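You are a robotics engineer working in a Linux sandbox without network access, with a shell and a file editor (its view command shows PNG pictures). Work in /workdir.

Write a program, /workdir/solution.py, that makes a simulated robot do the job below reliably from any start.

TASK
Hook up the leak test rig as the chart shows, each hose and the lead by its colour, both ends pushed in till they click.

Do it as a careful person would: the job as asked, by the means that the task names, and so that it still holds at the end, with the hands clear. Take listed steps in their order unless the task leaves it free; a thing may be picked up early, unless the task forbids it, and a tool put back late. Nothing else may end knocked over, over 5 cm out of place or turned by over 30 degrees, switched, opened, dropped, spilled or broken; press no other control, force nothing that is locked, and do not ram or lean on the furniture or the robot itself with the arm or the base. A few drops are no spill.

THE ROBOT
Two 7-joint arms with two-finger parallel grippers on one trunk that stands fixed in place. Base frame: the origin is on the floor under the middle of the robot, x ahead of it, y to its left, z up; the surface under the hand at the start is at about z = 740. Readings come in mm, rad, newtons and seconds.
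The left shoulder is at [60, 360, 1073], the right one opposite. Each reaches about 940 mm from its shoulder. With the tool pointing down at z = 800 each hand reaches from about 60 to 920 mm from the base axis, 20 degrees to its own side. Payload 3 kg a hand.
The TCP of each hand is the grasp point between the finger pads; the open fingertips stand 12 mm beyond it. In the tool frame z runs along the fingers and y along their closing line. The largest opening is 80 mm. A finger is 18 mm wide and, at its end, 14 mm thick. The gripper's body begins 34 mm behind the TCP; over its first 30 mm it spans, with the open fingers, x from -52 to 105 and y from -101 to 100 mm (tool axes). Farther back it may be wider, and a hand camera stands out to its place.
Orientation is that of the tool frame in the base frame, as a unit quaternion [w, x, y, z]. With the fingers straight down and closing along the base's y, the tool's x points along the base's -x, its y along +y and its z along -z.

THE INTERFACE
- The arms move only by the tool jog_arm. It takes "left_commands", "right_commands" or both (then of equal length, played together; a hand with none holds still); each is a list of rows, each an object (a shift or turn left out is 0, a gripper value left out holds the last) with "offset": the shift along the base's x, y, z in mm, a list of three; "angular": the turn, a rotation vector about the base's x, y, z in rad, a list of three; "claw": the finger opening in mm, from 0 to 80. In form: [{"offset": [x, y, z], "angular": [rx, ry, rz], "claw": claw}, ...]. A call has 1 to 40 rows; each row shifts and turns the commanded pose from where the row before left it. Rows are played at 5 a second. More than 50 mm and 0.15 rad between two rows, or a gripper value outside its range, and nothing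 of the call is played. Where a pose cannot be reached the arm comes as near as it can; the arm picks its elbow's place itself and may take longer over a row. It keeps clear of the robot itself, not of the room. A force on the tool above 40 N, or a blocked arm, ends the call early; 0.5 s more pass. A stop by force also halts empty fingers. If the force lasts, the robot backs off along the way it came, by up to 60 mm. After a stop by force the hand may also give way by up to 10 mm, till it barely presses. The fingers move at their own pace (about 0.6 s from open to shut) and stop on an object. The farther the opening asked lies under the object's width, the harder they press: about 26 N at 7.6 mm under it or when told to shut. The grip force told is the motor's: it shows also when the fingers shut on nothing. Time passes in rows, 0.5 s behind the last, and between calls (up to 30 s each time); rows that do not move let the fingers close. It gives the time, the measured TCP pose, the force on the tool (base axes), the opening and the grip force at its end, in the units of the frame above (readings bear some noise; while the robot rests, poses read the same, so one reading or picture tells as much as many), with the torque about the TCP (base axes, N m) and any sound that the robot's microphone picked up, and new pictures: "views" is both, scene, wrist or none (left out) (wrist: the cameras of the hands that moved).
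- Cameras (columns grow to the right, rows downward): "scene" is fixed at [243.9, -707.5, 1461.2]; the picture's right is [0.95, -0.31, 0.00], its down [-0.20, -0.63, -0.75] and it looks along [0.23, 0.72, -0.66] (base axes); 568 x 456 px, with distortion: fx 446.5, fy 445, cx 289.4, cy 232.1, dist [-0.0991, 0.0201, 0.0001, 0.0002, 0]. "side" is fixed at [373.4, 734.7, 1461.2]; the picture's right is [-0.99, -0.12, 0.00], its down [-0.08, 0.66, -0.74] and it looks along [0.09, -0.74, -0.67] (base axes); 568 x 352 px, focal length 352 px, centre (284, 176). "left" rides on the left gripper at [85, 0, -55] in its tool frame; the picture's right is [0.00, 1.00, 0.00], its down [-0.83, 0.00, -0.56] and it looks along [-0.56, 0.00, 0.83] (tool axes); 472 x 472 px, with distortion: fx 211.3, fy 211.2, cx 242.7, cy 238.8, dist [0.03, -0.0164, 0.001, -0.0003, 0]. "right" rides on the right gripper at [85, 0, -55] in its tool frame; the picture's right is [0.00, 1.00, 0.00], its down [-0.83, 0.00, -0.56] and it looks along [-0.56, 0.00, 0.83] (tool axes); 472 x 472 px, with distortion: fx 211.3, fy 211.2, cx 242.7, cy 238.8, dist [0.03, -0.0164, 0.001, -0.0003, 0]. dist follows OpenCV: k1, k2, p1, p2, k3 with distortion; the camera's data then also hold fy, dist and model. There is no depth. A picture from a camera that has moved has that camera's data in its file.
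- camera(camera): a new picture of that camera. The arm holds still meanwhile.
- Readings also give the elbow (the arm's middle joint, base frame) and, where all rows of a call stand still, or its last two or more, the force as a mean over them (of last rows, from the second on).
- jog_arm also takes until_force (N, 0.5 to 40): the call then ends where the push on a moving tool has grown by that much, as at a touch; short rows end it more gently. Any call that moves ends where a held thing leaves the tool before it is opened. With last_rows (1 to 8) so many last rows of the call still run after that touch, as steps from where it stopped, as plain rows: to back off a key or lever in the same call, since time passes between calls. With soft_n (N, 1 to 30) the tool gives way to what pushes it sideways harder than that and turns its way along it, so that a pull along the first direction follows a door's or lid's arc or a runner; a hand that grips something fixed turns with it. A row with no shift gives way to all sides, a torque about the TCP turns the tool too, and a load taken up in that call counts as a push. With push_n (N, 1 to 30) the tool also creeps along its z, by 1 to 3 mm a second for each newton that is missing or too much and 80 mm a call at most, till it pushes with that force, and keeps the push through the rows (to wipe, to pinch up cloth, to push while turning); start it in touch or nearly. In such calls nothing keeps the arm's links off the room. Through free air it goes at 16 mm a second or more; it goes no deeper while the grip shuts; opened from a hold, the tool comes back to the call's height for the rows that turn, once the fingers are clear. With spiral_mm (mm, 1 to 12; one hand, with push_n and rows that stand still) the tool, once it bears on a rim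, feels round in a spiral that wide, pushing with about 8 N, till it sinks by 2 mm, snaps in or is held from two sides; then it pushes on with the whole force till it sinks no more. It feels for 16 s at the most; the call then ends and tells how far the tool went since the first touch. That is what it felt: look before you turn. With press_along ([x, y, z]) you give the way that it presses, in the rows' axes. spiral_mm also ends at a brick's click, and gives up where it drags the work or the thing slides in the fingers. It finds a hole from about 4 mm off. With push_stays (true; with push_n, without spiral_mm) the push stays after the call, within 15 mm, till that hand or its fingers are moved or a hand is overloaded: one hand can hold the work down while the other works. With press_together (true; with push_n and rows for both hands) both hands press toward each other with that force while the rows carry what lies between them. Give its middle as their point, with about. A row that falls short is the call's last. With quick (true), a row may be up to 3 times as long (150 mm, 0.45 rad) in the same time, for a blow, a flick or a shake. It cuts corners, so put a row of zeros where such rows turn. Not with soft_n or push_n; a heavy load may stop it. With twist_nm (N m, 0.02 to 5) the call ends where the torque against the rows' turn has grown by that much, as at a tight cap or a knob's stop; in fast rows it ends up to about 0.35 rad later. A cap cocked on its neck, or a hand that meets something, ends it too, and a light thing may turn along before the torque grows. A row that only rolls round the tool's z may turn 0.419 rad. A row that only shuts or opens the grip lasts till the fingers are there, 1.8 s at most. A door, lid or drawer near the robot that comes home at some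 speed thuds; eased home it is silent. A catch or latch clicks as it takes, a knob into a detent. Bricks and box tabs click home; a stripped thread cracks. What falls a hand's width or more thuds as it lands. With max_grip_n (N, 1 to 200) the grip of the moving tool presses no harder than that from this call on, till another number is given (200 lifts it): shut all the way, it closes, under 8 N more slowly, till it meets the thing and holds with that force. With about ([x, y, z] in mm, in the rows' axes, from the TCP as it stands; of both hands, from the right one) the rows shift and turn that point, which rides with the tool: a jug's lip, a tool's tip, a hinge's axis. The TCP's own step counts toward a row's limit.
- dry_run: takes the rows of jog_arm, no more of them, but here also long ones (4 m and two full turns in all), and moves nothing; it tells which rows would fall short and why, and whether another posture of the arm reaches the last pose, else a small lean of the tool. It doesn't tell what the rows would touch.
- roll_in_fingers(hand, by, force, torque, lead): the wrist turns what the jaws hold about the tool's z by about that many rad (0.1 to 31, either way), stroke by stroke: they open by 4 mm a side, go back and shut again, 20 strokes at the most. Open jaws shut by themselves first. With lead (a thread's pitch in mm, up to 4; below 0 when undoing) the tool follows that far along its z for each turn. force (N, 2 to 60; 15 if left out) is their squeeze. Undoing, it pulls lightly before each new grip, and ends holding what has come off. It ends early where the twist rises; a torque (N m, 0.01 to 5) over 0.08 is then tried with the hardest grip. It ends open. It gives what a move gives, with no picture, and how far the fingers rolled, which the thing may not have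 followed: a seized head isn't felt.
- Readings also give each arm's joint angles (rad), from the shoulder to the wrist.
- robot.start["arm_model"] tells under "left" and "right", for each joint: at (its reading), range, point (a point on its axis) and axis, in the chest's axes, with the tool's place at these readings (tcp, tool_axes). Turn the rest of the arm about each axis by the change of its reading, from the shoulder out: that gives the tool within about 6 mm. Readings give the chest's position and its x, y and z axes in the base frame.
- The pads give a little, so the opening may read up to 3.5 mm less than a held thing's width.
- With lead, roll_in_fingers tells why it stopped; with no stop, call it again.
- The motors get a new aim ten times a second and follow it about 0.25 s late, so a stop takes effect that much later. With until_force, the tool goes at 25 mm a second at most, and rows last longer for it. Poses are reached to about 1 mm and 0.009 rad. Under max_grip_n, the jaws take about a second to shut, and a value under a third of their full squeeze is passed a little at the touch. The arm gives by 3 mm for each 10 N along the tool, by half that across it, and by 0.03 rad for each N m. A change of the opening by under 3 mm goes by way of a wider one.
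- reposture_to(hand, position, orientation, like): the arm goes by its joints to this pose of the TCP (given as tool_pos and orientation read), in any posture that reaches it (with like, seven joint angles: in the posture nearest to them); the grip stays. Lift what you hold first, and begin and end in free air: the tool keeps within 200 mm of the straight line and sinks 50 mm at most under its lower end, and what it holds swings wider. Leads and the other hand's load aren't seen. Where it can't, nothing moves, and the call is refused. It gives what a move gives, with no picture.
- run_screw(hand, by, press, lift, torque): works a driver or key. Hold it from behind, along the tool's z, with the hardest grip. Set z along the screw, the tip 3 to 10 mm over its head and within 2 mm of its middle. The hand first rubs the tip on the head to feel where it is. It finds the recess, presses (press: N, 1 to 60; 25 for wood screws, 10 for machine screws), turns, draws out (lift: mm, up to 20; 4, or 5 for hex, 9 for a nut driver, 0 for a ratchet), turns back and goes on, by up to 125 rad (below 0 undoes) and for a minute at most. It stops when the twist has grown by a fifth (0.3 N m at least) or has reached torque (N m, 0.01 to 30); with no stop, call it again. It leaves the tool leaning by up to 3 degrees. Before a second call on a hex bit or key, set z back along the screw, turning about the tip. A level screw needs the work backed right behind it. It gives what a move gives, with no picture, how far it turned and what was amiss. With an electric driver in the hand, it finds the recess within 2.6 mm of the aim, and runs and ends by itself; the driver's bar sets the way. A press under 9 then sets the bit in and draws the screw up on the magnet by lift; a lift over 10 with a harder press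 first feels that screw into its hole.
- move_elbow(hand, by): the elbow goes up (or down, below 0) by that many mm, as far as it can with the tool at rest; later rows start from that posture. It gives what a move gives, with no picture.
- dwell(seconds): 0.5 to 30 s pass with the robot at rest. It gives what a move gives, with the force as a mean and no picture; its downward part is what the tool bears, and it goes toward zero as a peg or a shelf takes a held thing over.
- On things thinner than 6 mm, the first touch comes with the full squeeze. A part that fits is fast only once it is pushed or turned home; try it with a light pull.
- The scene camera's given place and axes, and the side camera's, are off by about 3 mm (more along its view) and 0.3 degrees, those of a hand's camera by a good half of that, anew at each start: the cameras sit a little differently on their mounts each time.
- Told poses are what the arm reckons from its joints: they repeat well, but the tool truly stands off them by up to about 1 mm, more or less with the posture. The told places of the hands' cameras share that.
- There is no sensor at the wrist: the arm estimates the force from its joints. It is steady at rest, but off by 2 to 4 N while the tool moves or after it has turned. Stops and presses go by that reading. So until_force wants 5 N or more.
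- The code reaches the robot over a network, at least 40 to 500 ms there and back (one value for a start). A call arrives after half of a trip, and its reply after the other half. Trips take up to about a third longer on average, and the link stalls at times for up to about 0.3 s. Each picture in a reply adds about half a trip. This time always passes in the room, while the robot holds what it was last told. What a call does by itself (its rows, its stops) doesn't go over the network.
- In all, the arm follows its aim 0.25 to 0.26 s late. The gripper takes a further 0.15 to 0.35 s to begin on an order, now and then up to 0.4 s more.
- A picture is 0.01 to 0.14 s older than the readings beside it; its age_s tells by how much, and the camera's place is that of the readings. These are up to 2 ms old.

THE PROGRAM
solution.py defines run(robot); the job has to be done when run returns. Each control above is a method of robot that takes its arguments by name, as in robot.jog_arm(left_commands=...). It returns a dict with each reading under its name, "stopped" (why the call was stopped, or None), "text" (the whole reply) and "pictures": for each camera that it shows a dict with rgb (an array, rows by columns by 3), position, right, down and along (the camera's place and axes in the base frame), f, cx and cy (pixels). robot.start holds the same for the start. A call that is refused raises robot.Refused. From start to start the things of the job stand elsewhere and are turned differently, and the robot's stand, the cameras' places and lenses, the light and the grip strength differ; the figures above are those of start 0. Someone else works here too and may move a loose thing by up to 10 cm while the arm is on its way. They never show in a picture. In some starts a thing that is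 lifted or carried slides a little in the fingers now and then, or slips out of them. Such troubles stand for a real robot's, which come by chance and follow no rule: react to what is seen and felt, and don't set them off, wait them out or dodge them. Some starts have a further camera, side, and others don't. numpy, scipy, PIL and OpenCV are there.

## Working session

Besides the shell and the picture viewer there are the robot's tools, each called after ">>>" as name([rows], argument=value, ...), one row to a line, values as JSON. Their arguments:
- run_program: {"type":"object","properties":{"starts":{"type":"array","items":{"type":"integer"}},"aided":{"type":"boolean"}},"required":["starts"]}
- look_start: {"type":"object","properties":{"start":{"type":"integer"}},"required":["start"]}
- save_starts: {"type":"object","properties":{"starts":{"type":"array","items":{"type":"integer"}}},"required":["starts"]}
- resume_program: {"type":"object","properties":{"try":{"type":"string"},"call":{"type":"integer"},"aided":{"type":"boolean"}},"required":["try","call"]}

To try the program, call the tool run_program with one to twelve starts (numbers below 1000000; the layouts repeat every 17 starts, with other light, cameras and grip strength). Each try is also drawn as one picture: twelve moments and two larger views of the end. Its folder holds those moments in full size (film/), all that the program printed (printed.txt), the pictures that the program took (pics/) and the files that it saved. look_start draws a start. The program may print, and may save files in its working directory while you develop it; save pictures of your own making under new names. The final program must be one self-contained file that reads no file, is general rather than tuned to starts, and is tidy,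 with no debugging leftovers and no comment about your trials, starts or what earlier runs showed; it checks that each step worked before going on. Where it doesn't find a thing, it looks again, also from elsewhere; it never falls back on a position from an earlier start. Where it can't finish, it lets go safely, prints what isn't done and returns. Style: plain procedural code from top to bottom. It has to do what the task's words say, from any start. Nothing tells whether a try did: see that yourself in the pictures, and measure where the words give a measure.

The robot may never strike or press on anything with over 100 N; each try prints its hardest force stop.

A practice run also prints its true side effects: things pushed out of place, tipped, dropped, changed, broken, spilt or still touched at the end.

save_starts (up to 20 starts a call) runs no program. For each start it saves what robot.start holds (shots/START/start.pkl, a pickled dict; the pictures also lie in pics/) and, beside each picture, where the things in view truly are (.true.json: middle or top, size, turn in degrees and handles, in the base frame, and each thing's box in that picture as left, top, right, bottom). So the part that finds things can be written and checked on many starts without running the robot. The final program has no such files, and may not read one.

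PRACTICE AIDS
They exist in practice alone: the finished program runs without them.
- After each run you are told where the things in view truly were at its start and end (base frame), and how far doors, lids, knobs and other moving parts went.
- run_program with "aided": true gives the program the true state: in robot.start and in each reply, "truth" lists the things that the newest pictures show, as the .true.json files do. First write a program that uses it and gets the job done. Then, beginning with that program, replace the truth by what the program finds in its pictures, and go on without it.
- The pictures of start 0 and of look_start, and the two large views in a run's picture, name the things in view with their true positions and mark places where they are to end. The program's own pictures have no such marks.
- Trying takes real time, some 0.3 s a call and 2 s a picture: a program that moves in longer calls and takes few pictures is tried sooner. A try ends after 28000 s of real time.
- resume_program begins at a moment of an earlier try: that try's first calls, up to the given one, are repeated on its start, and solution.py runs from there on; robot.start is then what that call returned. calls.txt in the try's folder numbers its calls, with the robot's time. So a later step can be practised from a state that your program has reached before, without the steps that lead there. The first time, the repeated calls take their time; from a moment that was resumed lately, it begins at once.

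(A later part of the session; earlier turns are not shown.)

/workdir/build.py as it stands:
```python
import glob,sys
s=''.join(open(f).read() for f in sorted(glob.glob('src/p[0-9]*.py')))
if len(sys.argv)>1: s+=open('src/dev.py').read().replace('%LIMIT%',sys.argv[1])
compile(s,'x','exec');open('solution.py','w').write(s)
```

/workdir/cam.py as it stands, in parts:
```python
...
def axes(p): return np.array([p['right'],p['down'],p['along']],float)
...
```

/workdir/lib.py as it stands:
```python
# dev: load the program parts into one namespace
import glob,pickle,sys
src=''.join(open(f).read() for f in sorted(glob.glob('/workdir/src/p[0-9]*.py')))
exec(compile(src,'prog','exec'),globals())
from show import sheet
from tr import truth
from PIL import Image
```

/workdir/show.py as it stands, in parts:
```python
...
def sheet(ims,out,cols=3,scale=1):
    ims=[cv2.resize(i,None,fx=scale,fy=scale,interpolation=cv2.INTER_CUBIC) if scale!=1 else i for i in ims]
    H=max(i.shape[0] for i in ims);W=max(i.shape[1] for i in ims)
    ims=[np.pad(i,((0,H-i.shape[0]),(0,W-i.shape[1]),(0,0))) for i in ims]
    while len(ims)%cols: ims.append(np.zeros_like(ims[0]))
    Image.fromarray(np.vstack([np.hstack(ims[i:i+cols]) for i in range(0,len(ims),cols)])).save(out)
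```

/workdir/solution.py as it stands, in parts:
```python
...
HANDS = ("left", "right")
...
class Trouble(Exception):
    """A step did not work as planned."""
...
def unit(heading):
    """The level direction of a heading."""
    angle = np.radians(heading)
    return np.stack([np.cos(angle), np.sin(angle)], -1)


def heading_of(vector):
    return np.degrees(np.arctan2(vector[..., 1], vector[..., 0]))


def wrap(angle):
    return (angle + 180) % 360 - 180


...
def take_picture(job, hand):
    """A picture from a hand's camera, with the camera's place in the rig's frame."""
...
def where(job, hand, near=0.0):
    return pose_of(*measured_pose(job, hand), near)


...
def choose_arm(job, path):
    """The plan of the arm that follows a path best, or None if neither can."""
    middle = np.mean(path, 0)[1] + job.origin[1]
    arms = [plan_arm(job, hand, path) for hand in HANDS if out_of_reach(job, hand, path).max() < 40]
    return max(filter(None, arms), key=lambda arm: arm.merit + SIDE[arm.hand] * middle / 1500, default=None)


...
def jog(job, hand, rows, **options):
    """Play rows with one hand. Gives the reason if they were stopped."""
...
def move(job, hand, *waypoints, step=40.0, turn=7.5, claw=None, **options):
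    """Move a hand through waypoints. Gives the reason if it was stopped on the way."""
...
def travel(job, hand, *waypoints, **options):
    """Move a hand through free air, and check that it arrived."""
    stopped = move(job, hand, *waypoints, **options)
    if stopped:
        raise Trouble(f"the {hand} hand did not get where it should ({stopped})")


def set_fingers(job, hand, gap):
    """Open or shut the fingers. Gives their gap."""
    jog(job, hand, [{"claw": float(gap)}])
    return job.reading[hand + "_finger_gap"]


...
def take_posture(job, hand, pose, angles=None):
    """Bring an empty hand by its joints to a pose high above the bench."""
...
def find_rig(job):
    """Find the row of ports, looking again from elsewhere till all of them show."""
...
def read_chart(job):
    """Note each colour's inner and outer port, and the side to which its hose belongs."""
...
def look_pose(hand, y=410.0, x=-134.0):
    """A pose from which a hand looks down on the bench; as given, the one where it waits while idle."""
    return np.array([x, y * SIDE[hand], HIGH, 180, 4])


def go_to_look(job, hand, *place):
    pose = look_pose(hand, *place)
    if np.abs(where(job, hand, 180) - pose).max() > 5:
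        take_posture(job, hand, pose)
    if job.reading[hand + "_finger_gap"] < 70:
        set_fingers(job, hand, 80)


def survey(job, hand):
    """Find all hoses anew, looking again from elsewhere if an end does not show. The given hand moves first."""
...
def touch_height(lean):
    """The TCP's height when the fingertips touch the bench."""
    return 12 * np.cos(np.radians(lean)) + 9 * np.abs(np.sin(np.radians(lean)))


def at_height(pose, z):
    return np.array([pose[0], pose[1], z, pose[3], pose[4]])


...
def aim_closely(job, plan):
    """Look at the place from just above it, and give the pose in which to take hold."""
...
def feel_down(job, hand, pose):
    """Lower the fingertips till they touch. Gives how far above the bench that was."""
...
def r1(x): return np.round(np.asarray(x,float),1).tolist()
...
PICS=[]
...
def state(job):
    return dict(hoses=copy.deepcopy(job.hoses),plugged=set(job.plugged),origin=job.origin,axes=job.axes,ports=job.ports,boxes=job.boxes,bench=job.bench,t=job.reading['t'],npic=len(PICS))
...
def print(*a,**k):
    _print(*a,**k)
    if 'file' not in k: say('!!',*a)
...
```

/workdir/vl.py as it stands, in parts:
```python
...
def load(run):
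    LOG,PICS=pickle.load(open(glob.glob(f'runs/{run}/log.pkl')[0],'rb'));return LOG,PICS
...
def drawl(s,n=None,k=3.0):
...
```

```bash
cd /workdir && ls runs | tail -30; cat vm.py vp.py t12.py t11.py vr.py
```

```text
010_start29
010_start30
010_start31
010_start32
010_start33
010_start35
010_start37
010_start38
010_start41
010_start42
011_start43
011_start44
011_start46
012_start44
013_start25
013_start42
013_start8
014_start9
015_start51
015_start52
015_start53
015_start54
015_start55
015_start56
015_start57
015_start58
015_start59
015_start60
015_start61
015_start62
# python vm.py RUN:a:b ... state diagrams from several runs
from vl import *
ims=[]
for arg in sys.argv[1:]:
    r,a,b=arg.split(':');LOG,_=load(r);txt=open(glob.glob(f'runs/{r}/log.txt')[0]).read().split('\n#')
    ims+=[drawl(s,f'{r[-2:]}/{n}'+('!' if n<len(txt) and '!! Look' in txt[n] else '')) for n,s in enumerate(LOG) if int(a)<=n<=int(b)]
sheet(ims,'v/a.png',4,.9)
# python vp.py RUN step [offsets..] : pictures round a step (offset -3..-1 survey before it, 0.. taken in it)
from vl import *
LOG,PICS=load(sys.argv[1]);n=LOG[int(sys.argv[2])]['npic']
offs=list(map(int,sys.argv[3:])) or [-3,-2,-1]
sheet([pic(PICS,n+o).rgb.astype(np.uint8)[::-1,::-1].copy() for o in offs],'v/b.png',3)
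from vl import *
import copy,time
START=pickle.load(open('shots/0/start.pkl','rb'))
def job_of(s,start=START):
    job=SimpleNamespace(robot=SimpleNamespace(start=start),reading=start,origin=s['origin'],axes=s['axes'],ports=s['ports'],boxes=s['boxes'],bench=s['bench'],hoses=copy.deepcopy(s['hoses']),plugged=set(s['plugged']),random=np.random.default_rng(0),spots={},failed={h:[] for h in HANDS})
    return job
def describe(p):
    return 'None' if p is None else f'{p.hose.colour[:3]}:{p.kind[:4]}{p.end if p.kind=="plug" else p.index}{p.hand[0].upper()}'
# offline rollout of the planner with its own hose model: python t11.py starts...
from t12 import *
from t6 import D,mkjob
def fresh(d,origin=None):
    job=mkjob(d);job.robot=SimpleNamespace(start=START);job.reading=START;job.aim={}
    job.random=np.random.default_rng(0);job.spots={};job.failed={h:[] for h in HANDS}
    o,a=d['origin'],d['axes'];set_frame(job,d['ports'],0.0);job.origin,job.axes=o,a
    P=[find_tints(p,51) for p in d['survey']]
    find_bench(job,P);cells,tints=bench_map(job,P)
    for k,h in enumerate(job.hoses.values()): find_hose(job,h,P,cells,tints[...,k]);h.pulls=[]
    if origin is not None: job.origin=np.array(origin,float)
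    return job
def state(job,p): return dict(hoses=copy.deepcopy(job.hoses),plugged=set(job.plugged),ports=job.ports,boxes=job.boxes,bench=job.bench,plan=copy.deepcopy(p))
def apply(job,p):
    h=p.hose
    if p.kind=='plug':
        port=h.ports[p.end];p.index=p.end*(len(h.line)-1)
        c=dragged(job,p,np.array([[-25-p.anchor[0],job.ports[port,1]-p.anchor[1],-p.anchor[3]]]));job.plugged.add(port)
    else:
        h.pulls.append(p.index);c=dragged(job,p,(p.carry[-1]-p.carry[0])[None,[0,1,3]])
    h.line=resample(np.c_[c[0].real,c[0].imag])
    h.ends=[None if h.ports[e] in job.plugged else couplings_of(c,e)[0] for e in(0,1)]
def rollout(job,name,N=40):
    o=f'{name}:';t=time.time();S=[]
    for n in range(N):
        p=next_plan(job);S.append(state(job,p))
        if p is None: break
        o+=' '+describe(p);apply(job,p)
    print(o,'| plugged',len(job.plugged),'steps',n,'cpu/step',round((time.time()-t)/(n+1),1),flush=True);return S
if __name__=='__main__':
    for s in map(int,sys.argv[1:]):
        S=rollout(fresh(D[s]),s);pickle.dump(S,open(f'v/roll{s}.pkl','wb'))
    sheet([drawl(s,n) for n,s in enumerate(S)],'v/a.png',3)
from vl import *
ims=[]
for s in sys.argv[1:]:
    S=pickle.load(open(f'v/roll{s}.pkl','rb'));k=[n for n,x in enumerate(S) if x['plan'] and x['plan'].kind=='plug'][0]
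    ims+=[drawl(x,f'{s}/{n}') for n,x in enumerate(S) if n<=k]
sheet(ims,'v/a.png',4,.9)
```

```bash
cd /workdir && cat vl.py; for s in 51 57 59; do echo == $s; grep -E '^#|^!!' runs/015_start$s/log.txt | cut -c1-110 | sed 's/ cpu=.*//' | awk '{printf "%s | ", $0} END {print ""}' | cut -c1-3300; done
```

```text
# python vl.py RUN first last : state diagrams
from lib import *
RGB=dict(yellow=(220,180,0),red=(220,0,0),blue=(0,60,255),green=(0,160,0),black=(0,0,0))
def load(run):
    LOG,PICS=pickle.load(open(glob.glob(f'runs/{run}/log.pkl')[0],'rb'));return LOG,PICS
def pic(PICS,k):
    import copy
    p=copy.copy(PICS[k]);p.rgb=cv2.imdecode(p.rgb,1).astype(np.float32);return p
def drawl(s,n=None,k=3.0):
    im=np.full((int(345/k),int(1320/k),3),255,np.uint8);px=lambda p:(int((660-p[1])/k*8),int((45-p[0])/k*8))
    for lo,hi in s['boxes'][:6]: cv2.rectangle(im,px(lo),px(hi),(190,190,190),-1,8,3)
    b=s['bench']
    if b: cv2.polylines(im,[np.array([px(p) for p in((50,b.left),(b.front,b.left),(b.front,b.right),(50,b.right))])],False,(150,150,150),1,8,3)
    for h in s['hoses'].values():
        for p in h.ports:
            y=s['ports'][p][1];cv2.line(im,px((-28 if p in s['plugged'] else 6,y)),px((14,y)),RGB[h.colour],3,8,3)
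        if h.line is None: continue
        cv2.polylines(im,[np.array([px(p) for p in h.line])],False,RGB[h.colour],1,cv2.LINE_AA,3)
        for i,e in enumerate(h.ends):
            if e is not None:
                cv2.line(im,px(e[:2]-10*unit(e[3])),px(e[:2]+10*unit(e[3])),RGB[h.colour],4,cv2.LINE_AA,3)
                if i==0: cv2.circle(im,px(e),12,(255,255,255),-1,8,3)
    p=s['plan'];t=str(n)
    if p:
        cv2.polylines(im,[np.array([px(q) for q in p.carry])],False,(255,0,255),1,cv2.LINE_AA,3);cv2.circle(im,px(p.pose),40,(255,0,255),1,cv2.LINE_AA,3)
        t+=f' {p.hose.colour[:3]} {p.kind[:4]}{p.end if p.kind=="plug" else p.index}{p.hand[0].upper()}'
    cv2.putText(im,t,(2,11),0,0.4,(0,0,0),1,cv2.LINE_AA);im[-1]=0;im[:,-1]=0
    return im
if __name__=='__main__':
    LOG,PICS=load(sys.argv[1]);a,b=(list(map(int,sys.argv[2:4]))+[0,999])[:2] if len(sys.argv)>3 else (0,999)
    ims=[drawl(s,n) for n,s in enumerate(LOG) if a<=n<=b]
    sheet(ims,'v/a.png',3)
== 51
#0 t=17 yellow coupling49 left [-253, 360, 12, 94, 0] -> [-224, 523, 44, 92, 0] | #1 t=58 red coupling0 left [-190, 134, 12, 97, 0] -> [-178, 269, 44, 32, 0] | #2 t=96 red coupling0 left [-173, 283, 12, 61, 0] -> [-146, 452, 44, 67, 0] | #3 t=130 red pinch29 left [-148, 172, 12, 110, 0] -> [-190, -272, 44, 60, 0] | #4 t=177 red pinch35 right [-162, -279, 12, 20, 0] -> [-127, -587, 44, 65, 0] | #5 t=214 blue pinch13 right [-97, -404, 12, -93, 0] -> [-153, -427, 44, -79, 0] | #6 t=255 blue pinch37 right [-147, -196, 12, -109, 0] -> [-186, 250, 44, -107, 0] | #7 t=296 blue coupling49 left [-154, 366, 12, 71, 0] -> [-76, 573, 44, 139, 0] | #8 t=332 green pinch39 right [-113, -225, 12, 84, 0] -> [-227, -458, 44, 126, 0] | #9 t=375 blue coupling0 left [-126, 136, 12, -114, 0] -> [-173, 81, 44, -105, 0] | #10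 t=409 blue plug0 right [-172, 86, 15, -106, 35] -> [-52, 90, 58, 0, 35] | #11 t=454 green plug0 left [-203, -104, 15, 66, 35] -> [-52, -54, 58, 0, 35] | #12 t=494 yellow plug0 right [-229, 49, 15, -91, 35] -> [-52, 42, 58, 0, 35] | #13 t=536 red pinch21 right [-197, -517, 12, 102, 0] -> [-164, -358, 44, 112, 0] | #14 t=590 red pinch19 right [-173, -339, 12, 107, 0] -> [-234, -305, 44, 41, 0] | #15 t=628 red plug0 left [-202, -136, 15, 89, 35] -> [-52, -5, 58, 0, 35] | #16 t=672 blue plug1 left [-101, 468, 15, 67, 35] -> [-52, 199, 58, 0, 35] | #17 t=716 green pinch41 right [-266, -175, 12, 127, 0] -> [-236, -289, 44, 96, 0] | #18 t=754 green plug1 right [-226, -361, 15, -81, 35] -> [-52, -262, 58, 0, 35] | #19 t=797 yellow plug1 left [-233, 401, 15, 94, 39] -> [-52, 313, 58, 0, 39] | #20 t=848 red coupling47 right [-138, -336, 12, -82, 0] -> [-183, -360, 44, -88, 0] | #21 t=900 red plug1 right [-178, -354, 15, -76, 35] -> [-52, -313, 58, 0, 35] | #22 t=950 blue pinch23 right [-215, 142, 12, -87, 0] -> [-199, 160, 44, -61, 0] | #23 t=1002 blue pinch19 left [-194, 114, 12, -32, 0] -> [-190, 94, 44, -45, 0] | #24 t=1052 None | #25 t=1076 None | #26 t=1100 blue pinch23 right [-216, 144, 12, -82, 0] -> [-197, 132, 44, -76, 0] | #27 t=1150 blue pinch19 left [-193, 115, 12, -34, 0] -> [-191, 92, 44, -46, 0] | #28 t=1199 red pinch23 right [-139, -189, 12, 75, 0] -> [-119, -182, 44, 107, 0] | #29 t=1245 yellow pinch29 left [-160, 241, 12, -128, 0] -> [-130, 228, 44, -149, 0] | #30 t=1289 red pinch23 right [-130, -191, 12, 77, 0] -> [-112, -183, 44, 78, 0] | #31 t=1340 yellow pinch29 left [-156, 239, 12, -150, 0] -> [-127, 231, 44, -158, 0] | #32 t=1387 green pinch17 right [-174, -104, 12, 50, 0] -> [-160, -119, 44, 49, 0] | #33 t=1438 yellow pinch29 left [-152, 237, 12, -151, 0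] -> [-121, 224, 44, -139, 0] | #34 t=1483 blue pinch23 right [-215, 144, 12, -81, 0] -> [-201, 129, 44, -74, 0] | #35 t=1534 red pinch23 right [-126, -171, 12, 81, 0] -> [-105, -161, 44, 124, 0] | #36 t=1581 yellow pinch29 left [-152, 236, 12, 28, 0] -> [-129, 233, 44, 35, 0] | #37 t=1627 yellow pinch19 right [-155, 129, 12, -79, 0] -> [-139, 142, 44, -90, 0] | #38 t=1674 blue pinch29 left [-195, 195, 12, -142, 0] -> [-186, 160, 44, -180, 0] | #39 t=1716 blue pinch19 left [-193, 120, 12, -42, 0] -> [-181, 76, 44, -40, 0] | #40 t=1766 yellow pinch19 left [-155, 129, 12, 101, 0] -> [-111, 129, 44, 105, 0] | #41 t=1810 blue pinch29 left [-197, 201, 12, -143, 0] -> [-183, 175, 44, 
== 57
#0 t=19 yellow coupling49 left [-215, 310, 12, 86, 0] -> [-220, 569, 44, 77, 0] | #1 t=64 red coupling49 right [-159, -306, 12, -85, 0] -> [-135, -493, 44, -93, 0] | #2 t=107 green pinch15 right [-110, 24, 12, 93, 0] -> [-201, 179, 44, 120, 0] | #3 t=163 blue coupling49 left [-128, 369, 12, 98, 0] -> [-176, 541, 44, 42, 0] | #4 t=232 black rake41 left [-22, -160, 15, 0, 43] -> [-142, -160, 15, 0, 43] | !! Looking again: there is no room for the hand | #5 t=284 green coupling49 right [-115, -143, 12, -83, 0] -> [-138, -564, 44, -35, 0] | #6 t=358 black rake41 right [-22, -160, 15, 0, 43] -> [-132, -160, 15, 0, 43] | #7 t=401 black pinch33 right [-121, -81, 12, 69, 0] -> [-136, -455, 44, 106, 0] | #8 t=446 black coupling49 right [-71, -602, 12, -65, 0] -> [-210, -593, 44, -30, 0] | #9 t=501 black coupling49 right [-206, -602, 12, -52, 0] -> [-172, -606, 44, -84, 0] | #10 t=546 black coupling49 right [-170, -612, 12, -76, 0] -> [-218, -600, 44, -82, 0] | #11 t=585 red coupling0 left [-181, -17, 12, 95, 0] -> [-219, -5, 44, 94, 0] | #12 t=635 black plug0 left [-138, -150, 15, 55, 35] -> [-52, -102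, 58, 0, 35] | #13 t=682 blue plug0 right [-132, 106, 15, -67, 35] -> [-52, 92, 58, 0, 35] | #14 t=727 green pinch17 left [-211, -275, 12, 88, 0] -> [-218, -200, 44, 48, 0] | #15 t=776 green coupling0 left [-140, -43, 12, 89, 0] -> [-143, -65, 44, 37, 0] | #16 t=812 green plug0 left [-149, -63, 15, 44, 35] -> [-52, -53, 58, 0, 35] | #17 t=857 yellow plug0 right [-242, 98, 15, -89, 35] -> [-52, 42, 58, 0, 35] | #18 t=903 red plug0 left [-218, -10, 15, 100, 35] -> [-52, -6, 58, 0, 35] | #19 t=945 blue plug1 left [-192, 468, 15, 86, 35] -> [-52, 200, 58, 0, 35] | #20 t=985 green pinch17 left [-145, -149, 12, 59, 0] -> [-181, -64, 44, 33, 0] | !! Looking again: the fingers do not get down to the bench | #21 t=1021 green pinch17 right [-145, -149, 12, 58, 0] -> [-174, -45, 44, 36, 0] | !! Looking again: the green hose is not where it was seen | #22 t=1046 yellow coupling48 left [-238, 408, 12, 94, 0] -> [-184, 425, 44, 104, 0] | #23 t=1086 yellow plug1 left [-181, 422, 15, 98, 39] -> [-52, 314, 58, 0, 39] | #24 t=1131 red plug1 right [-162, -381, 15, -78, 35] -> [-52, -314, 58, 0, 35] | #25 t=1172 black pinch19 left [-191, -133, 12, 43, 0] -> [-191, -111, 44, 38, 0] | #26 t=1209 black pinch21 left [-209, -120, 12, 54, 0] -> [-174, -201, 44, 36, 0] | #27 t=1250 black pinch21 left [-199, -156, 12, 68, 0] -> [-201, -135, 44, 12, 0] | #28 t=1298 red pinch23 left [-150, -155, 12, 88, 0] -> [-130, -162, 44, 74, 0] | #29 t=1343 yellow pinch17 left [-150, 116, 12, -64, 0] -> [-121, 122, 44, -71, 0] | #30 t=1384 red pinch21 left [-148, -135, 12, 65, 0] -> [-125, -141, 44, 88, 0] | #31 t=1428 yellow pinch29 right [-167, 232, 12, -115, 0] -> [-137, 238, 44, -143, 0] | #32 t=1469 yellow pinch29 left [-156, 233, 12, -135, 0] -> [-135, 231, 44, -145, 0] | #33 t=1504 red pinch23 left [-150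, -155, 12, 88, 0] -> [-120, -163, 44, 93, 0] | #34 t=1543 red pinch29 right [-138, -214, 12, 116, 0] -> [-122, -200, 44, 119, 0] | #35 t=1578 red pinch29 right [-138, -214, 12, 118, 0] -> [-113, -222, 44, 159, 0] | #36 t=1615 red pinch21 left [-145, -138, 12, 85, 0] -> [-118, -143, 44, 44, 0] | #37 t=1659 yellow pinch29 left [-155, 233, 12, -137, 0] -> [-130, 232, 44, -190, 0] | #38 t=1
== 59
#0 t=15 yellow coupling49 left [-196, 387, 12, 85, 0] -> [-190, 544, 44, 81, 0] | #1 t=48 red pinch41 right [-157, -241, 12, 96, 0] -> [-221, -506, 44, 145, 0] | #2 t=78 green coupling49 right [-103, -412, 12, -87, 0] -> [-238, -598, 44, -88, 0] | #3 t=118 black rake41 right [-73, -152, 15, -180, -24] -> [-123, -152, 15, -180, -24] | #4 t=148 black coupling49 right [-110, -225, 15, -74, 35] -> [-206, -559, 47, -126, 35] | #5 t=186 blue coupling49 left [-9, 461, 12, 89, 0] -> [-232, 543, 44, 55, 0] | #6 t=226 blue coupling0 left [-82, 120, 15, -30, 35] -> [-122, 103, 47, -31, 35] | #7 t=268 black coupling0 right [-133, -94, 12, 61, 0] -> [-113, -104, 44, 50, 0] | #8 t=304 black plug0 right [-119, -110, 15, 53, 35] -> [-52, -99, 58, 0, 35] | #9 t=349 blue plug0 right [-120, 99, 15, -48, 35] -> [-52, 91, 58, 0, 35] | #10 t=389 green plug0 right [-170, -132, 15, 77, 35] -> [-52, -52, 58, 0, 35] | #11 t=426 yellow plug0 right [-224, 72, 15, -94, 35] -> [-52, 44, 58, 0, 35] | #12 t=467 red plug0 left [-239, -119, 15, 56, 35] -> [-52, -4, 58, 0, 35] | #13 t=506 blue pinch19 right [-184, 145, 12, -47, 0] -> [-189, 125, 44, -116, 0] | #14 t=542 blue pinch17 left [-175, 104, 12, -30, 0] -> [-156, 83, 44, 34, 0] | #15 t=575 blue pinch29 left [-209, 162, 12, -80, 0] -> [-210, 131, 44, -39, 0] | #16 t=611 blue pinch29 left [-221, 140, 12, 111, 0] -> [-189, 75, 44, 45, 0] | #17 t=646 blue plug1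 left [-160, 264, 15, 64, 35] -> [-52, 199, 58, 0, 35] | #18 t=685 black plug1 right [-191, -456, 15, -86, 35] -> [-52, -205, 58, 0, 35] | #19 t=724 green pinch23 right [-219, -41, 12, 54, 0] -> [-151, -190, 44, 41, 0] | #20 t=761 green pinch35 right [-200, -258, 12, -25, 0] -> [-224, -219, 44, -92, 0] | #21 t=795 yellow plug1 left [-245, 370, 15, 85, 39] -> [-52, 314, 58, 0, 39] | #22 t=841 yellow pinch29 left [-165, 232, 12, -122, 0] -> [-142, 225, 44, -132, 0] | #23 t=870 yellow pinch29 left [-164, 236, 12, -123, 0] -> [-143, 231, 44, -145, 0] | #24 t=898 yellow pinch27 left [-169, 217, 12, -98, 0] -> [-146, 203, 44, -131, 0] | #25 t=929 yellow pinch27 left [-169, 216, 12, -99, 0] -> [-148, 206, 44, -147, 0] | #26 t=962 yellow pinch25 left [-172, 200, 12, -84, 0] -> [-147, 203, 44, -143, 0] | #27 t=994 yellow pinch29 left [-153, 234, 12, -152, 0] -> [-122, 243, 44, -167, 0] | #28 t=1021 yellow pinch17 left [-149, 119, 12, -59, 0] -> [-117, 122, 44, -73, 0] | !! Looking again: the fingers did not get the yellow hose alone | !! steps 29 origin [708.7, -15.3, 740.0] [298.5, 183.9, 75.8, 28.3, -19.2, -67.6, -114.8, -219.9, -272.7, -329 | !! Stopped: the left arm did not take its posture (stopped (left hand): the force on the tool passed its limit | !! Not plugged in: the red hose's outer end, the green hose's outer end | 
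```

```bash
cd /workdir && python - <<'E'
from vl import *
ims=[]
for r,ns in (('015_start51',(0,9,10,22)),('015_start57',(0,12,19,25)),('015_start59',(0,8,13,22)),('015_start53',(0,10,16,22))):
    LOG,_=load(r)
    ims+=[drawl(LOG[n],f'{r[-2:]}/{n}') for n in ns]
sheet(ims,'v/a.png',4,.9)
E
python vp.py 015_start57 25
```

```text
(no output)
```

View /workdir/v/a.png

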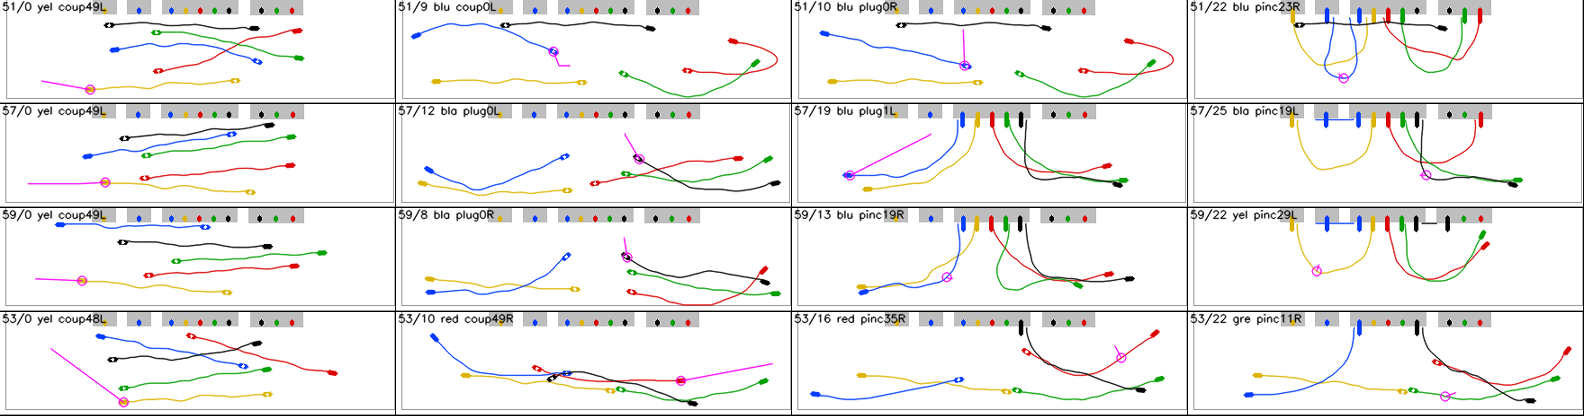

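View /workdir/v/b.png

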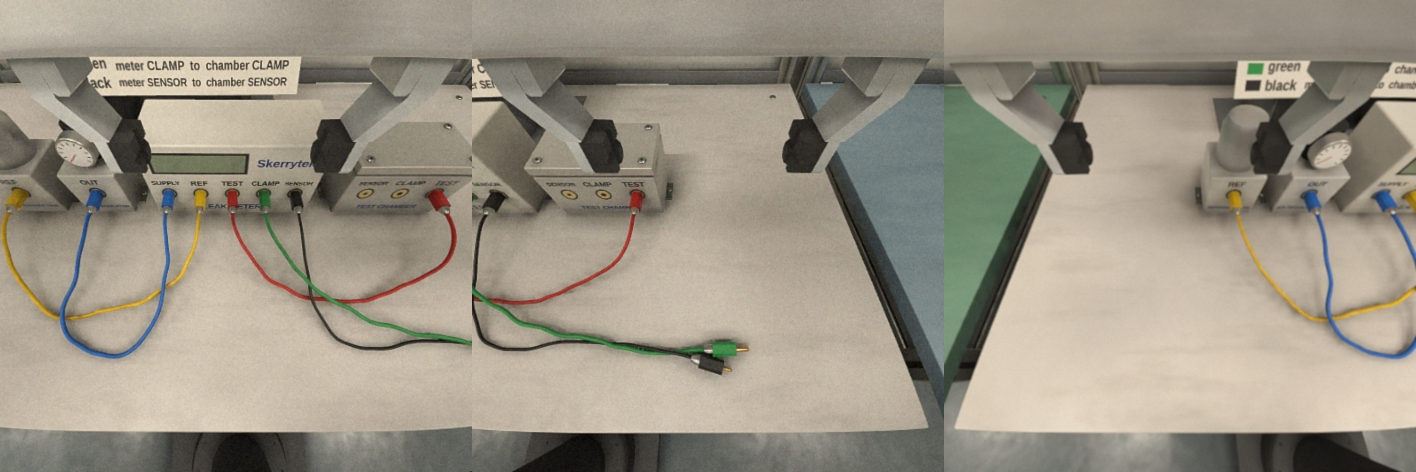

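```bash
cd /workdir && cp solution.py sol_015.py && cp -r src src_v2
cat > probe3.py <<'E'

def look(job,hand,tag):
    survey(job,hand)
    LOG.append(dict(state(job),plan=None));pickle.dump((LOG,PICS),open('log.pkl','wb'))
def go(job,hose,anchor,pose,goal,kind,gap):
    path=[pose,goal]
    arm=choose_arm(job,path)
    plan=SimpleNamespace(kind=kind,hose=hose,anchor=anchor,pose=pose,carry=[goal],gap=gap,**vars(arm))
    top,*above,close,_=plan.down
    other=HANDS[plan.hand=='left'];take_posture(job,other,look_pose(other,640))
    take_posture(job,plan.hand,top,plan.angles);travel(job,plan.hand,*above,close)
    pose=aim_closely(job,plan);set_fingers(job,plan.hand,gap)
    travel(job,plan.hand,at_height(pose,close[2]),at_height(pose,pose[2]+30),step=20)
    return plan,pose
def drag(job,hose,anchor,pose,change,kind,n=7):
    plan,pose=go(job,hose,anchor,pose,pose+(*change,0,0,0),kind,0)
    h=plan.hand
    move(job,h,at_height(pose,touch_height(pose[4])-6),step=4,until_force=6)
    p=where(job,h);print('touch',r1(p[2]-touch_height(p[4])),r1(job.reading[h+'_force']))
    k=int(np.hypot(*change)/6)
    s=jog(job,h,[{'offset':(job.axes@(np.array([*change,0])/k)).tolist()}]*k,push_n=n,press_along=[0,0,-1])
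    q=where(job,h);print('went',r1(q-p),r1(job.reading[h+'_force']),s)
    take_picture(job,h)
    travel(job,h,*plan.up);look(job,h,'')
    return h
def probe(job):
    find_rig(job);go_to_look(job,'right');read_chart(job);look(job,'left','')
    H=job.hoses
    def coup(c,e,turn,dist):
        a=H[c].ends[e].copy();pose=np.array([*a[:2],12,wrap(a[3]+90),0])
        if abs(pose[3])<90: pose[3]=wrap(pose[3]+180)
        ch=dist*unit(a[3]+turn);drag(job,H[c],a,pose,ch,'coupling');print(c,e,'asked',r1(ch),'got',r1(H[c].ends[e]-a))
    def hose(c,i,turn,lean,behind,ch):
        l=H[c].line.copy();a=np.array([*l[i],3,heading_of(l[i-2]-l[i+2])])
        drag(job,H[c],a,np.array([l[i,0]+behind,l[i,1],touch_height(lean),turn,lean]),ch,'rake');print(c,i,'asked',ch,'from',r1(l[i]),'to',r1(H[c].line[i]))
    for f in (lambda:coup('yellow',1,0,60),lambda:coup('yellow',1,-90,50),lambda:coup('yellow',1,180,50),
              lambda:hose('black',20,180,-29,-2,(-50,0)),lambda:hose('yellow',20,180,0,0,(0,-60))):
        try: f()
        except Trouble as t: print('T',t)
    for z in (5.5,7):
        a=H['yellow'].ends[1].copy();pose=np.array([*a[:2],12,a[3],0]);goal=pose+(0,60,32,0,0)
        plan,pose=go(job,H['yellow'],a,pose,goal,'coupling',26);h=plan.hand
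        feel_down(job,h,pose);pose[2]=where(job,h)[2]+0.7+z;move(job,h,pose);print('z',z,'gap',set_fingers(job,h,0))
        print(move(job,h,at_height(pose,44),goal,step=22),job.reading[h+'_finger_gap']);move(job,h,at_height(goal,pose[2]+1),step=5);set_fingers(job,h,30)
        travel(job,h,*plan.up);look(job,h,'');print('got',r1(H['yellow'].ends[1]-a))
hook_up=probe
E
python build.py 45 && cat probe3.py >> solution.py; pip list 2>/dev/null | head -40; nproc
```

```text
2
```

>>> run_program(starts=[51])

```text
start 51: the program crashed; ended at 18 s after 12 calls; force stops 0; side effects: none; picture: runs/016_start51/film.png
truly, at the start (base frame, mm): yellow hose middle [372.0, 108.0, 744.0]; yellow coupling middle [359.0, 353.0, 747.0], turned -64.0 degrees; yellow coupling middle [385.0, -137.0, 747.0], turned -131.0 degrees; red hose middle [486.0, -111.0, 745.0]; red coupling middle [419.0, 123.0, 747.0], turned -144.0 degrees; red coupling middle [550.0, -345.0, 747.0], turned -19.0 degrees; blue hose middle [496.0, 27.0, 745.0]; blue coupling middle [491.0, 270.0, 747.0], turned -59.0 degrees; blue coupling middle [449.0, -211.0, 748.0], turned 71.0 degrees; green hose middle [512.0, -113.0, 744.0]; green coupling middle [548.0, 128.0, 747.0], turned -70.0 degrees; green coupling middle [458.0, -351.0, 747.0], turned -66.0 degrees; black lead middle [572.0, 42.0, 743.0]; black plug middle [575.0, 284.0, 747.0], turned -83.0 degrees; black plug middle [560.0, -200.0, 747.0], turned -80.0 degrees; seals bin middle [963.0, 440.0, 1103.0], turned -90.0 degrees
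truly, at the end (base frame, mm): yellow hose middle [372.0, 108.0, 744.0]; yellow coupling middle [359.0, 353.0, 747.0], turned -64.0 degrees; yellow coupling middle [385.0, -137.0, 747.0], turned -131.0 degrees; red hose middle [486.0, -111.0, 745.0]; red coupling middle [419.0, 123.0, 747.0], turned -144.0 degrees; red coupling middle [550.0, -345.0, 747.0], turned -19.0 degrees; blue hose middle [496.0, 27.0, 745.0]; blue coupling middle [491.0, 270.0, 747.0], turned -59.0 degrees; blue coupling middle [449.0, -211.0, 748.0], turned 71.0 degrees; green hose middle [512.0, -113.0, 744.0]; green coupling middle [548.0, 128.0, 747.0], turned -70.0 degrees; green coupling middle [458.0, -351.0, 747.0], turned -66.0 degrees; black lead middle [572.0, 42.0, 743.0]; black plug middle [575.0, 284.0, 747.0], turned -83.0 degrees; black plug middle [560.0, -200.0, 747.0], turned -80.0 degrees
Traceback (most recent call last):
  File "solution.py", line 1321, in run
    hook_up(job)
    ~~~~~~~^^^^^
  File "solution.py", line 1416, in probe
    try: f()
         ~^^
  File "solution.py", line 1414, in <lambda>
    for f in (lambda:coup('yellow',1,0,60),lambda:coup('yellow',1,-90,50),lambda:coup('yellow',1,180,50),
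                     ~~~~^^^^^^^^^^^^^^^^^
  File "solution.py", line 1410, in coup
    ch=dist*unit(a[3]+turn);drag(job,H[c],a,pose,ch,'coupling');print(c,e,'asked',r1(ch),'got',r1(H[c].ends[e]-a))
                            ~~~~^^^^^^^^^^^^^^^^^^^^^^^^^^^^^^^
  File "solution.py", line 1394, in drag
    plan,pose=go(job,hose,anchor,pose,pose+(*change,0,0,0),kind,0)
              ~~^^^^^^^^^^^^^^^^^^^^^^^^^^^^^^^^^^^^^^^^^^^^^^^^^^
  File "solution.py", line 1386, in go
    plan=SimpleNamespace(kind=kind,hose=hose,anchor=anchor,pose=pose,carry=[goal],gap=gap,**vars(arm))
                                                                                            ~~~~^^^^^
TypeError: vars() argument must have __dict__ attribute
```

```bash
cd /workdir && python - <<'E'
s=open('probe3.py').read()
s=s.replace("""    arm=choose_arm(job,path)
""","""    arm=choose_arm(job,path)
    for t in (180,90,-90) if pose[4]==0 else ():
        if arm is None:
            d=np.array([0,0,0,wrap(pose[3]+t)-pose[3],0]);arm=choose_arm(job,[pose+d,goal+d])
            if arm: pose,goal=pose+d,goal+d
    if arm is None: raise Trouble('no arm')
""").replace("coup('yellow',1,-90,50)","coup('yellow',1,-90,50)").replace("a=H[c].ends[e].copy();pose=np.array([*a[:2],12,wrap(a[3]+90),0])","a=H[c].ends[e].copy();pose=np.array([*a[:2],12,wrap(a[3]+90),0])")
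s=s.replace("lambda:coup('yellow',1,0,60),lambda:coup('yellow',1,-90,50),lambda:coup('yellow',1,180,50),","lambda:coup('yellow',1,-90,60),lambda:coup('yellow',1,0,60),lambda:coup('yellow',1,180,50),")
open('probe3.py','w').write(s)
E
python build.py 45 && cat probe3.py >> solution.py
```

```text
(no output)
```

>>> run_program(starts=[51], aided=true)

```text
start 51: the program ran to its end; ended at 228 s after 137 calls; force stops 4, the hardest at 40 N; side effects: none; picture: runs/017_start51/film.png
truly, at the start (base frame, mm): yellow hose middle [372.0, 108.0, 744.0]; yellow coupling middle [359.0, 353.0, 747.0], turned -64.0 degrees; yellow coupling middle [385.0, -137.0, 747.0], turned -131.0 degrees; red hose middle [486.0, -111.0, 745.0]; red coupling middle [419.0, 123.0, 747.0], turned -144.0 degrees; red coupling middle [550.0, -345.0, 747.0], turned -19.0 degrees; blue hose middle [496.0, 27.0, 745.0]; blue coupling middle [491.0, 270.0, 747.0], turned -59.0 degrees; blue coupling middle [449.0, -211.0, 748.0], turned 71.0 degrees; green hose middle [512.0, -113.0, 744.0]; green coupling middle [548.0, 128.0, 747.0], turned -70.0 degrees; green coupling middle [458.0, -351.0, 747.0], turned -66.0 degrees; black lead middle [572.0, 42.0, 743.0]; black plug middle [575.0, 284.0, 747.0], turned -83.0 degrees; black plug middle [560.0, -200.0, 747.0], turned -80.0 degrees; seals bin middle [963.0, 440.0, 1103.0], turned -90.0 degrees
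truly, at the end (base frame, mm): yellow hose middle [372.0, 179.0, 744.0]; yellow coupling middle [365.0, 424.0, 747.0], turned -60.0 degrees; yellow coupling middle [381.0, -66.0, 747.0], turned -127.0 degrees; red hose middle [485.0, -112.0, 745.0]; red coupling middle [419.0, 123.0, 747.0], turned -115.0 degrees; red coupling middle [551.0, -347.0, 747.0], turned 6.0 degrees; blue hose middle [494.0, 27.0, 745.0]; blue coupling middle [491.0, 270.0, 747.0], turned -120.0 degrees; blue coupling middle [449.0, -212.0, 748.0], turned 71.0 degrees; green hose middle [500.0, -114.0, 744.0]; green coupling middle [516.0, 130.0, 748.0], turned -107.0 degrees; green coupling middle [457.0, -354.0, 747.0], turned -20.0 degrees; black lead middle [545.0, 43.0, 743.0]; black plug middle [576.0, 280.0, 747.0], turned -157.0 degrees; black plug middle [561.0, -197.0, 747.0], turned -92.0 degrees
touch 15.5 [0.2, 0.8, 0.2]
went [10.9, -0.0, 0.3, -0.0, 0.1] [-0.4, -0.2, -0.8] stopped in row 4 (left hand): the force on the tool passed its limit at 40 N (the readings are from after the stop); the commanded pose is now the measured one
yellow 1 asked [59.9, 3.7] got [6.8, 2.1, 0.0, -2.4]
touch 15.4 [0.0, -0.4, 2.0]
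went [-0.1, 4.2, 0.0, -0.0, 0.0] [0.9, -1.0, 0.5] stopped in row 3 (left hand): the force on the tool passed its limit at 40 N (the readings are from after the stop); the commanded pose is now the measured one
yellow 1 asked [-1.2, 60.0] got [-0.3, 1.0, 0.0, -0.1]
touch 15.5 [-0.9, -0.7, 2.5]
went [0.6, -3.1, 1.6, 0.1, -0.1] [-0.3, -0.6, 0.1] stopped in row 3 (left hand): the force on the tool passed its limit at 40 N (the readings are from after the stop); the commanded pose is now the measured one
yellow 1 asked [0.9, -50.0] got [-0.0, -1.1, -0.0, 0.4]
touch 2.6 [0.1, 0.1, 2.9]
went [-47.3, 0.5, -0.3, 0.1, 0.1] [5.2, 0.6, 7.3] None
black 20 asked (-50, 0) from [-39.5, 100.2] to [-86.0, 101.1]
touch 5.7 [1.2, 1.1, 0.0]
went [-0.1, -58.9, 0.0, -0.0, 0.0] [0.8, 1.4, 0.4] None
yellow 20 asked (0, -60) from [-228.8, 77.6] to [-228.5, 25.4]
z 5.5 gap 13.7
None 13.7
got [-0.8, 60.4, -0.0, 0.0]
z 7 gap 13.7
None 13.7
got [-1.0, 60.9, 0.0, -0.6]
Not plugged in: the yellow hose's inner end, the yellow hose's outer end, the red hose's inner end, the red hose's outer end, the blue hose's inner end, the blue hose's outer end, the green hose's inner end, the green hose's outer end, the black hose's inner end, the black hose's outer end
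```

```bash
cd /workdir
for s in 52 54 55 58 60 61 62; do echo == $s; grep -E '^!!|40 N|limit' -B3 runs/015_start$s/log.txt | grep -E '^#|^!!|limit' | cut -c1-210 | grep -v steps; done; python vm.py 015_start54:0:34
```

```text
== 52
!! Looking again: the right hand did not get where it should (it fell short)
!! All ten ends have clicked home as the chart shows.
== 54
!! Looking again: the right hand did not get where it should (it fell short)
!! Looking again: the right hand did not get where it should (it fell short)
!! Looking again: the right hand did not get where it should (it fell short)
!! All ten ends have clicked home as the chart shows.
== 55
!! All ten ends have clicked home as the chart shows.
== 58
!! Looking again: the right hand did not get where it should (it fell short)
!! All ten ends have clicked home as the chart shows.
== 60
!! Looking again: the right hand did not get where it should (it fell short)
!! Looking again: the right hand did not get where it should (it fell short)
!! All ten ends have clicked home as the chart shows.
== 61
!! Looking again: the fingers did not get the blue hose alone
!! Looking again: the fingers did not get the blue hose alone
#13 t=712 blue coupling11 left [-277, -118, 12, 150, 0] -> [-140, 313, 44, 161, 0] cpu=135 merit=0.14
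!! Looking again: the blue hose is not where it was seen
!! Looking again: the fingers do not get down to the bench
!! Looking again: the fingers do not get down to the bench
#28 t=1296 black plug1 left [-265, -304, 15, -77, 35] -> [-52, -210, 58, 0, 35] cpu=214 merit=-0.11
!! Looking again: left hand would fall short: row 3, 4 (row 3: the arm would meet the robot's body; short by 28.0 mm and 0.0 rad; another posture of the arm reaches the last pose)
#29 t=1316 black plug1 left [-265, -304, 15, -77, 35] -> [-52, -210, 58, 0, 35] cpu=216 merit=-0.21
!! Looking again: it found no way there; nothing moved
!! All ten ends have clicked home as the chart shows.
== 62
  jog {} at [-122.5, 452.0, 168.6, 25.1, 0.1] F [-0.4, 0.0, -0.3] None stopped in row 8 (right hand): the force on the tool passed its limit at 40 N (the reading
!! Looking again: the right hand did not get where it should (stopped in row 8 (right hand): the force on the tool passed its limit at 40 N (the readings are from after the stop); the commanded pose is now the 
!! All ten ends have clicked home as the chart shows.
```

View /workdir/v/a.png

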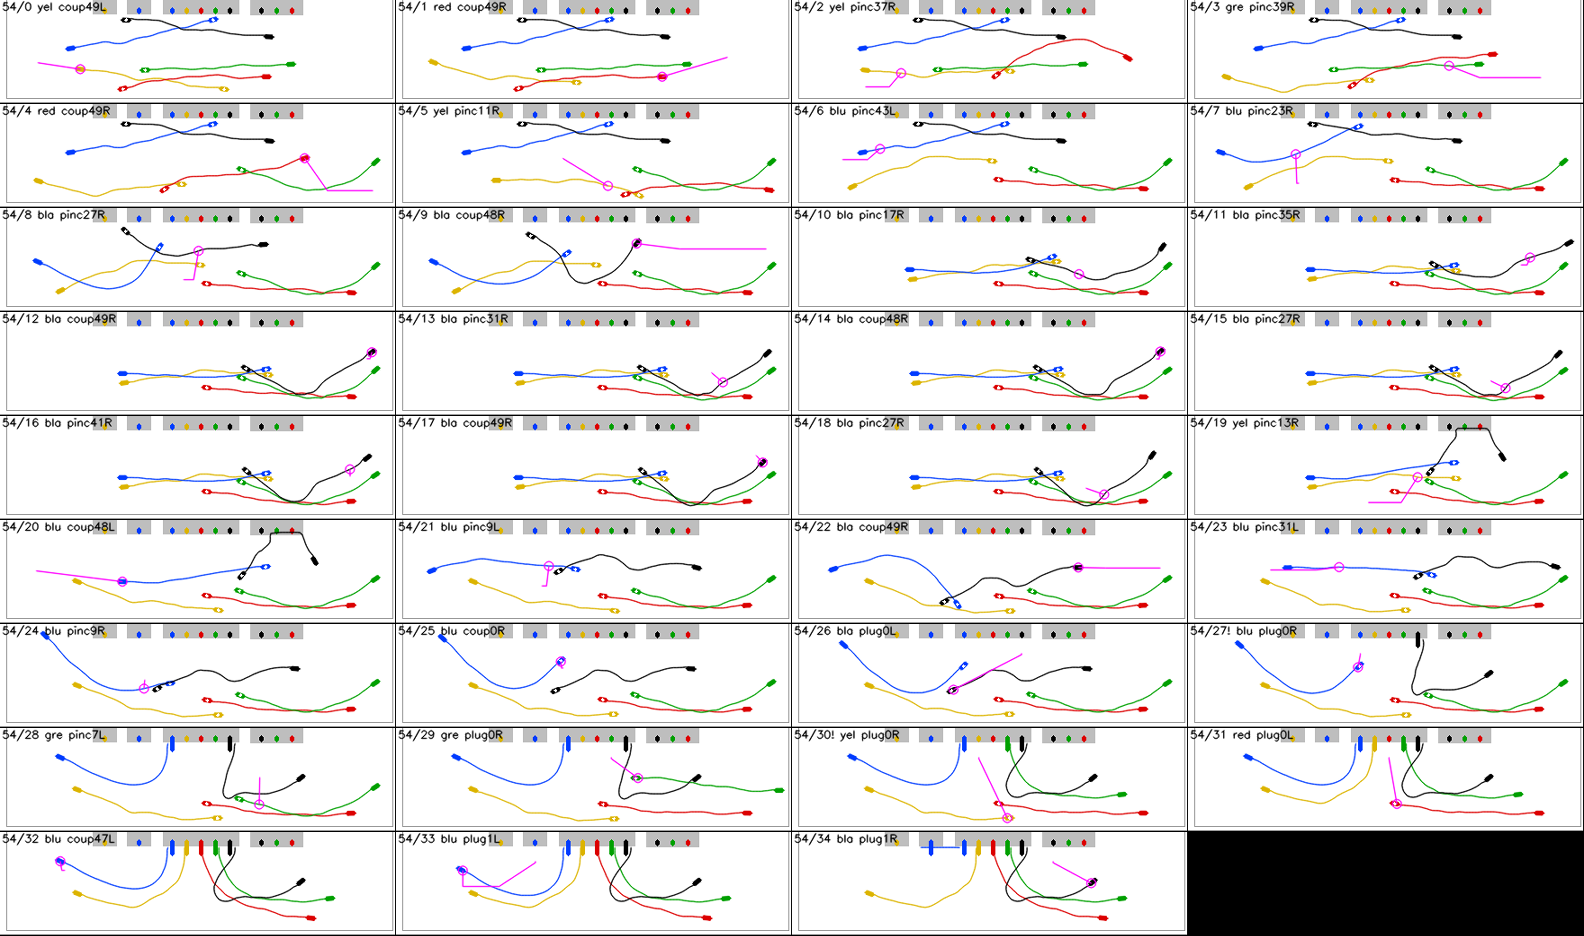

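```bash
cd /workdir && which gcc cc g++ clang tcc rustc go node; python -c "import numba" ; python -c "import mujoco"; python vm.py 015_start61:0:19 015_start53:0:15; grep -B7 -A3 'limit at 40' runs/015_start62/log.txt | head -14 | cut -c1-200
```

```text
  touch 0.0 [-0.4, 0.3, 1.1]
  gap 14.6
#5 t=219 black coupling0 right [-73, 399, 12, 93, 0] -> [-184, 455, 44, 24, 0] cpu=44 merit=-0.13
  fit black 10 [0.7, 4.2, -0.0, -0.8] 1.18
  aim [0.7, 4.2, 0.0, -0.8, 0.0]
  touch 0.0 [-0.6, -1.0, -0.6]
  gap 14.3
  jog {} at [-122.5, 452.0, 168.6, 25.1, 0.1] F [-0.4, 0.0, -0.3] None stopped in row 8 (right hand): the force on the tool passed its limit at 40 N (the reading
!! Looking again: the right hand did not get where it should (stopped in row 8 (right hand): the force on the tool passed its limit at 40 N (the readings are from after the stop); the commanded pose i
#6 t=275 black pinch41 right [-81, 109, 12, 168, 0] -> [-98, -331, 44, 149, 0] cpu=47 merit=0.16
  fithose black [0.5, 0.4, 0.0, -1.0] 0.76
  aim [0.5, 0.4, 0.0, -1.0, 0.0]which: no gcc in (/usr/local/sbin:/usr/local/bin:/usr/sbin:/usr/bin:/sbin:/bin)
which: no cc in (/usr/local/sbin:/usr/local/bin:/usr/sbin:/usr/bin:/sbin:/bin)
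which: no g++ in (/usr/local/sbin:/usr/local/bin:/usr/sbin:/usr/bin:/sbin:/bin)
which: no clang in (/usr/local/sbin:/usr/local/bin:/usr/sbin:/usr/bin:/sbin:/bin)
which: no tcc in (/usr/local/sbin:/usr/local/bin:/usr/sbin:/usr/bin:/sbin:/bin)
which: no rustc in (/usr/local/sbin:/usr/local/bin:/usr/sbin:/usr/bin:/sbin:/bin)
which: no go in (/usr/local/sbin:/usr/local/bin:/usr/sbin:/usr/bin:/sbin:/bin)
which: no node in (/usr/local/sbin:/usr/local/bin:/usr/sbin:/usr/bin:/sbin:/bin)
Traceback (most recent call last):
  File "<string>", line 1, in <module>
    import numba
ModuleNotFoundError: No module named 'numba'
```

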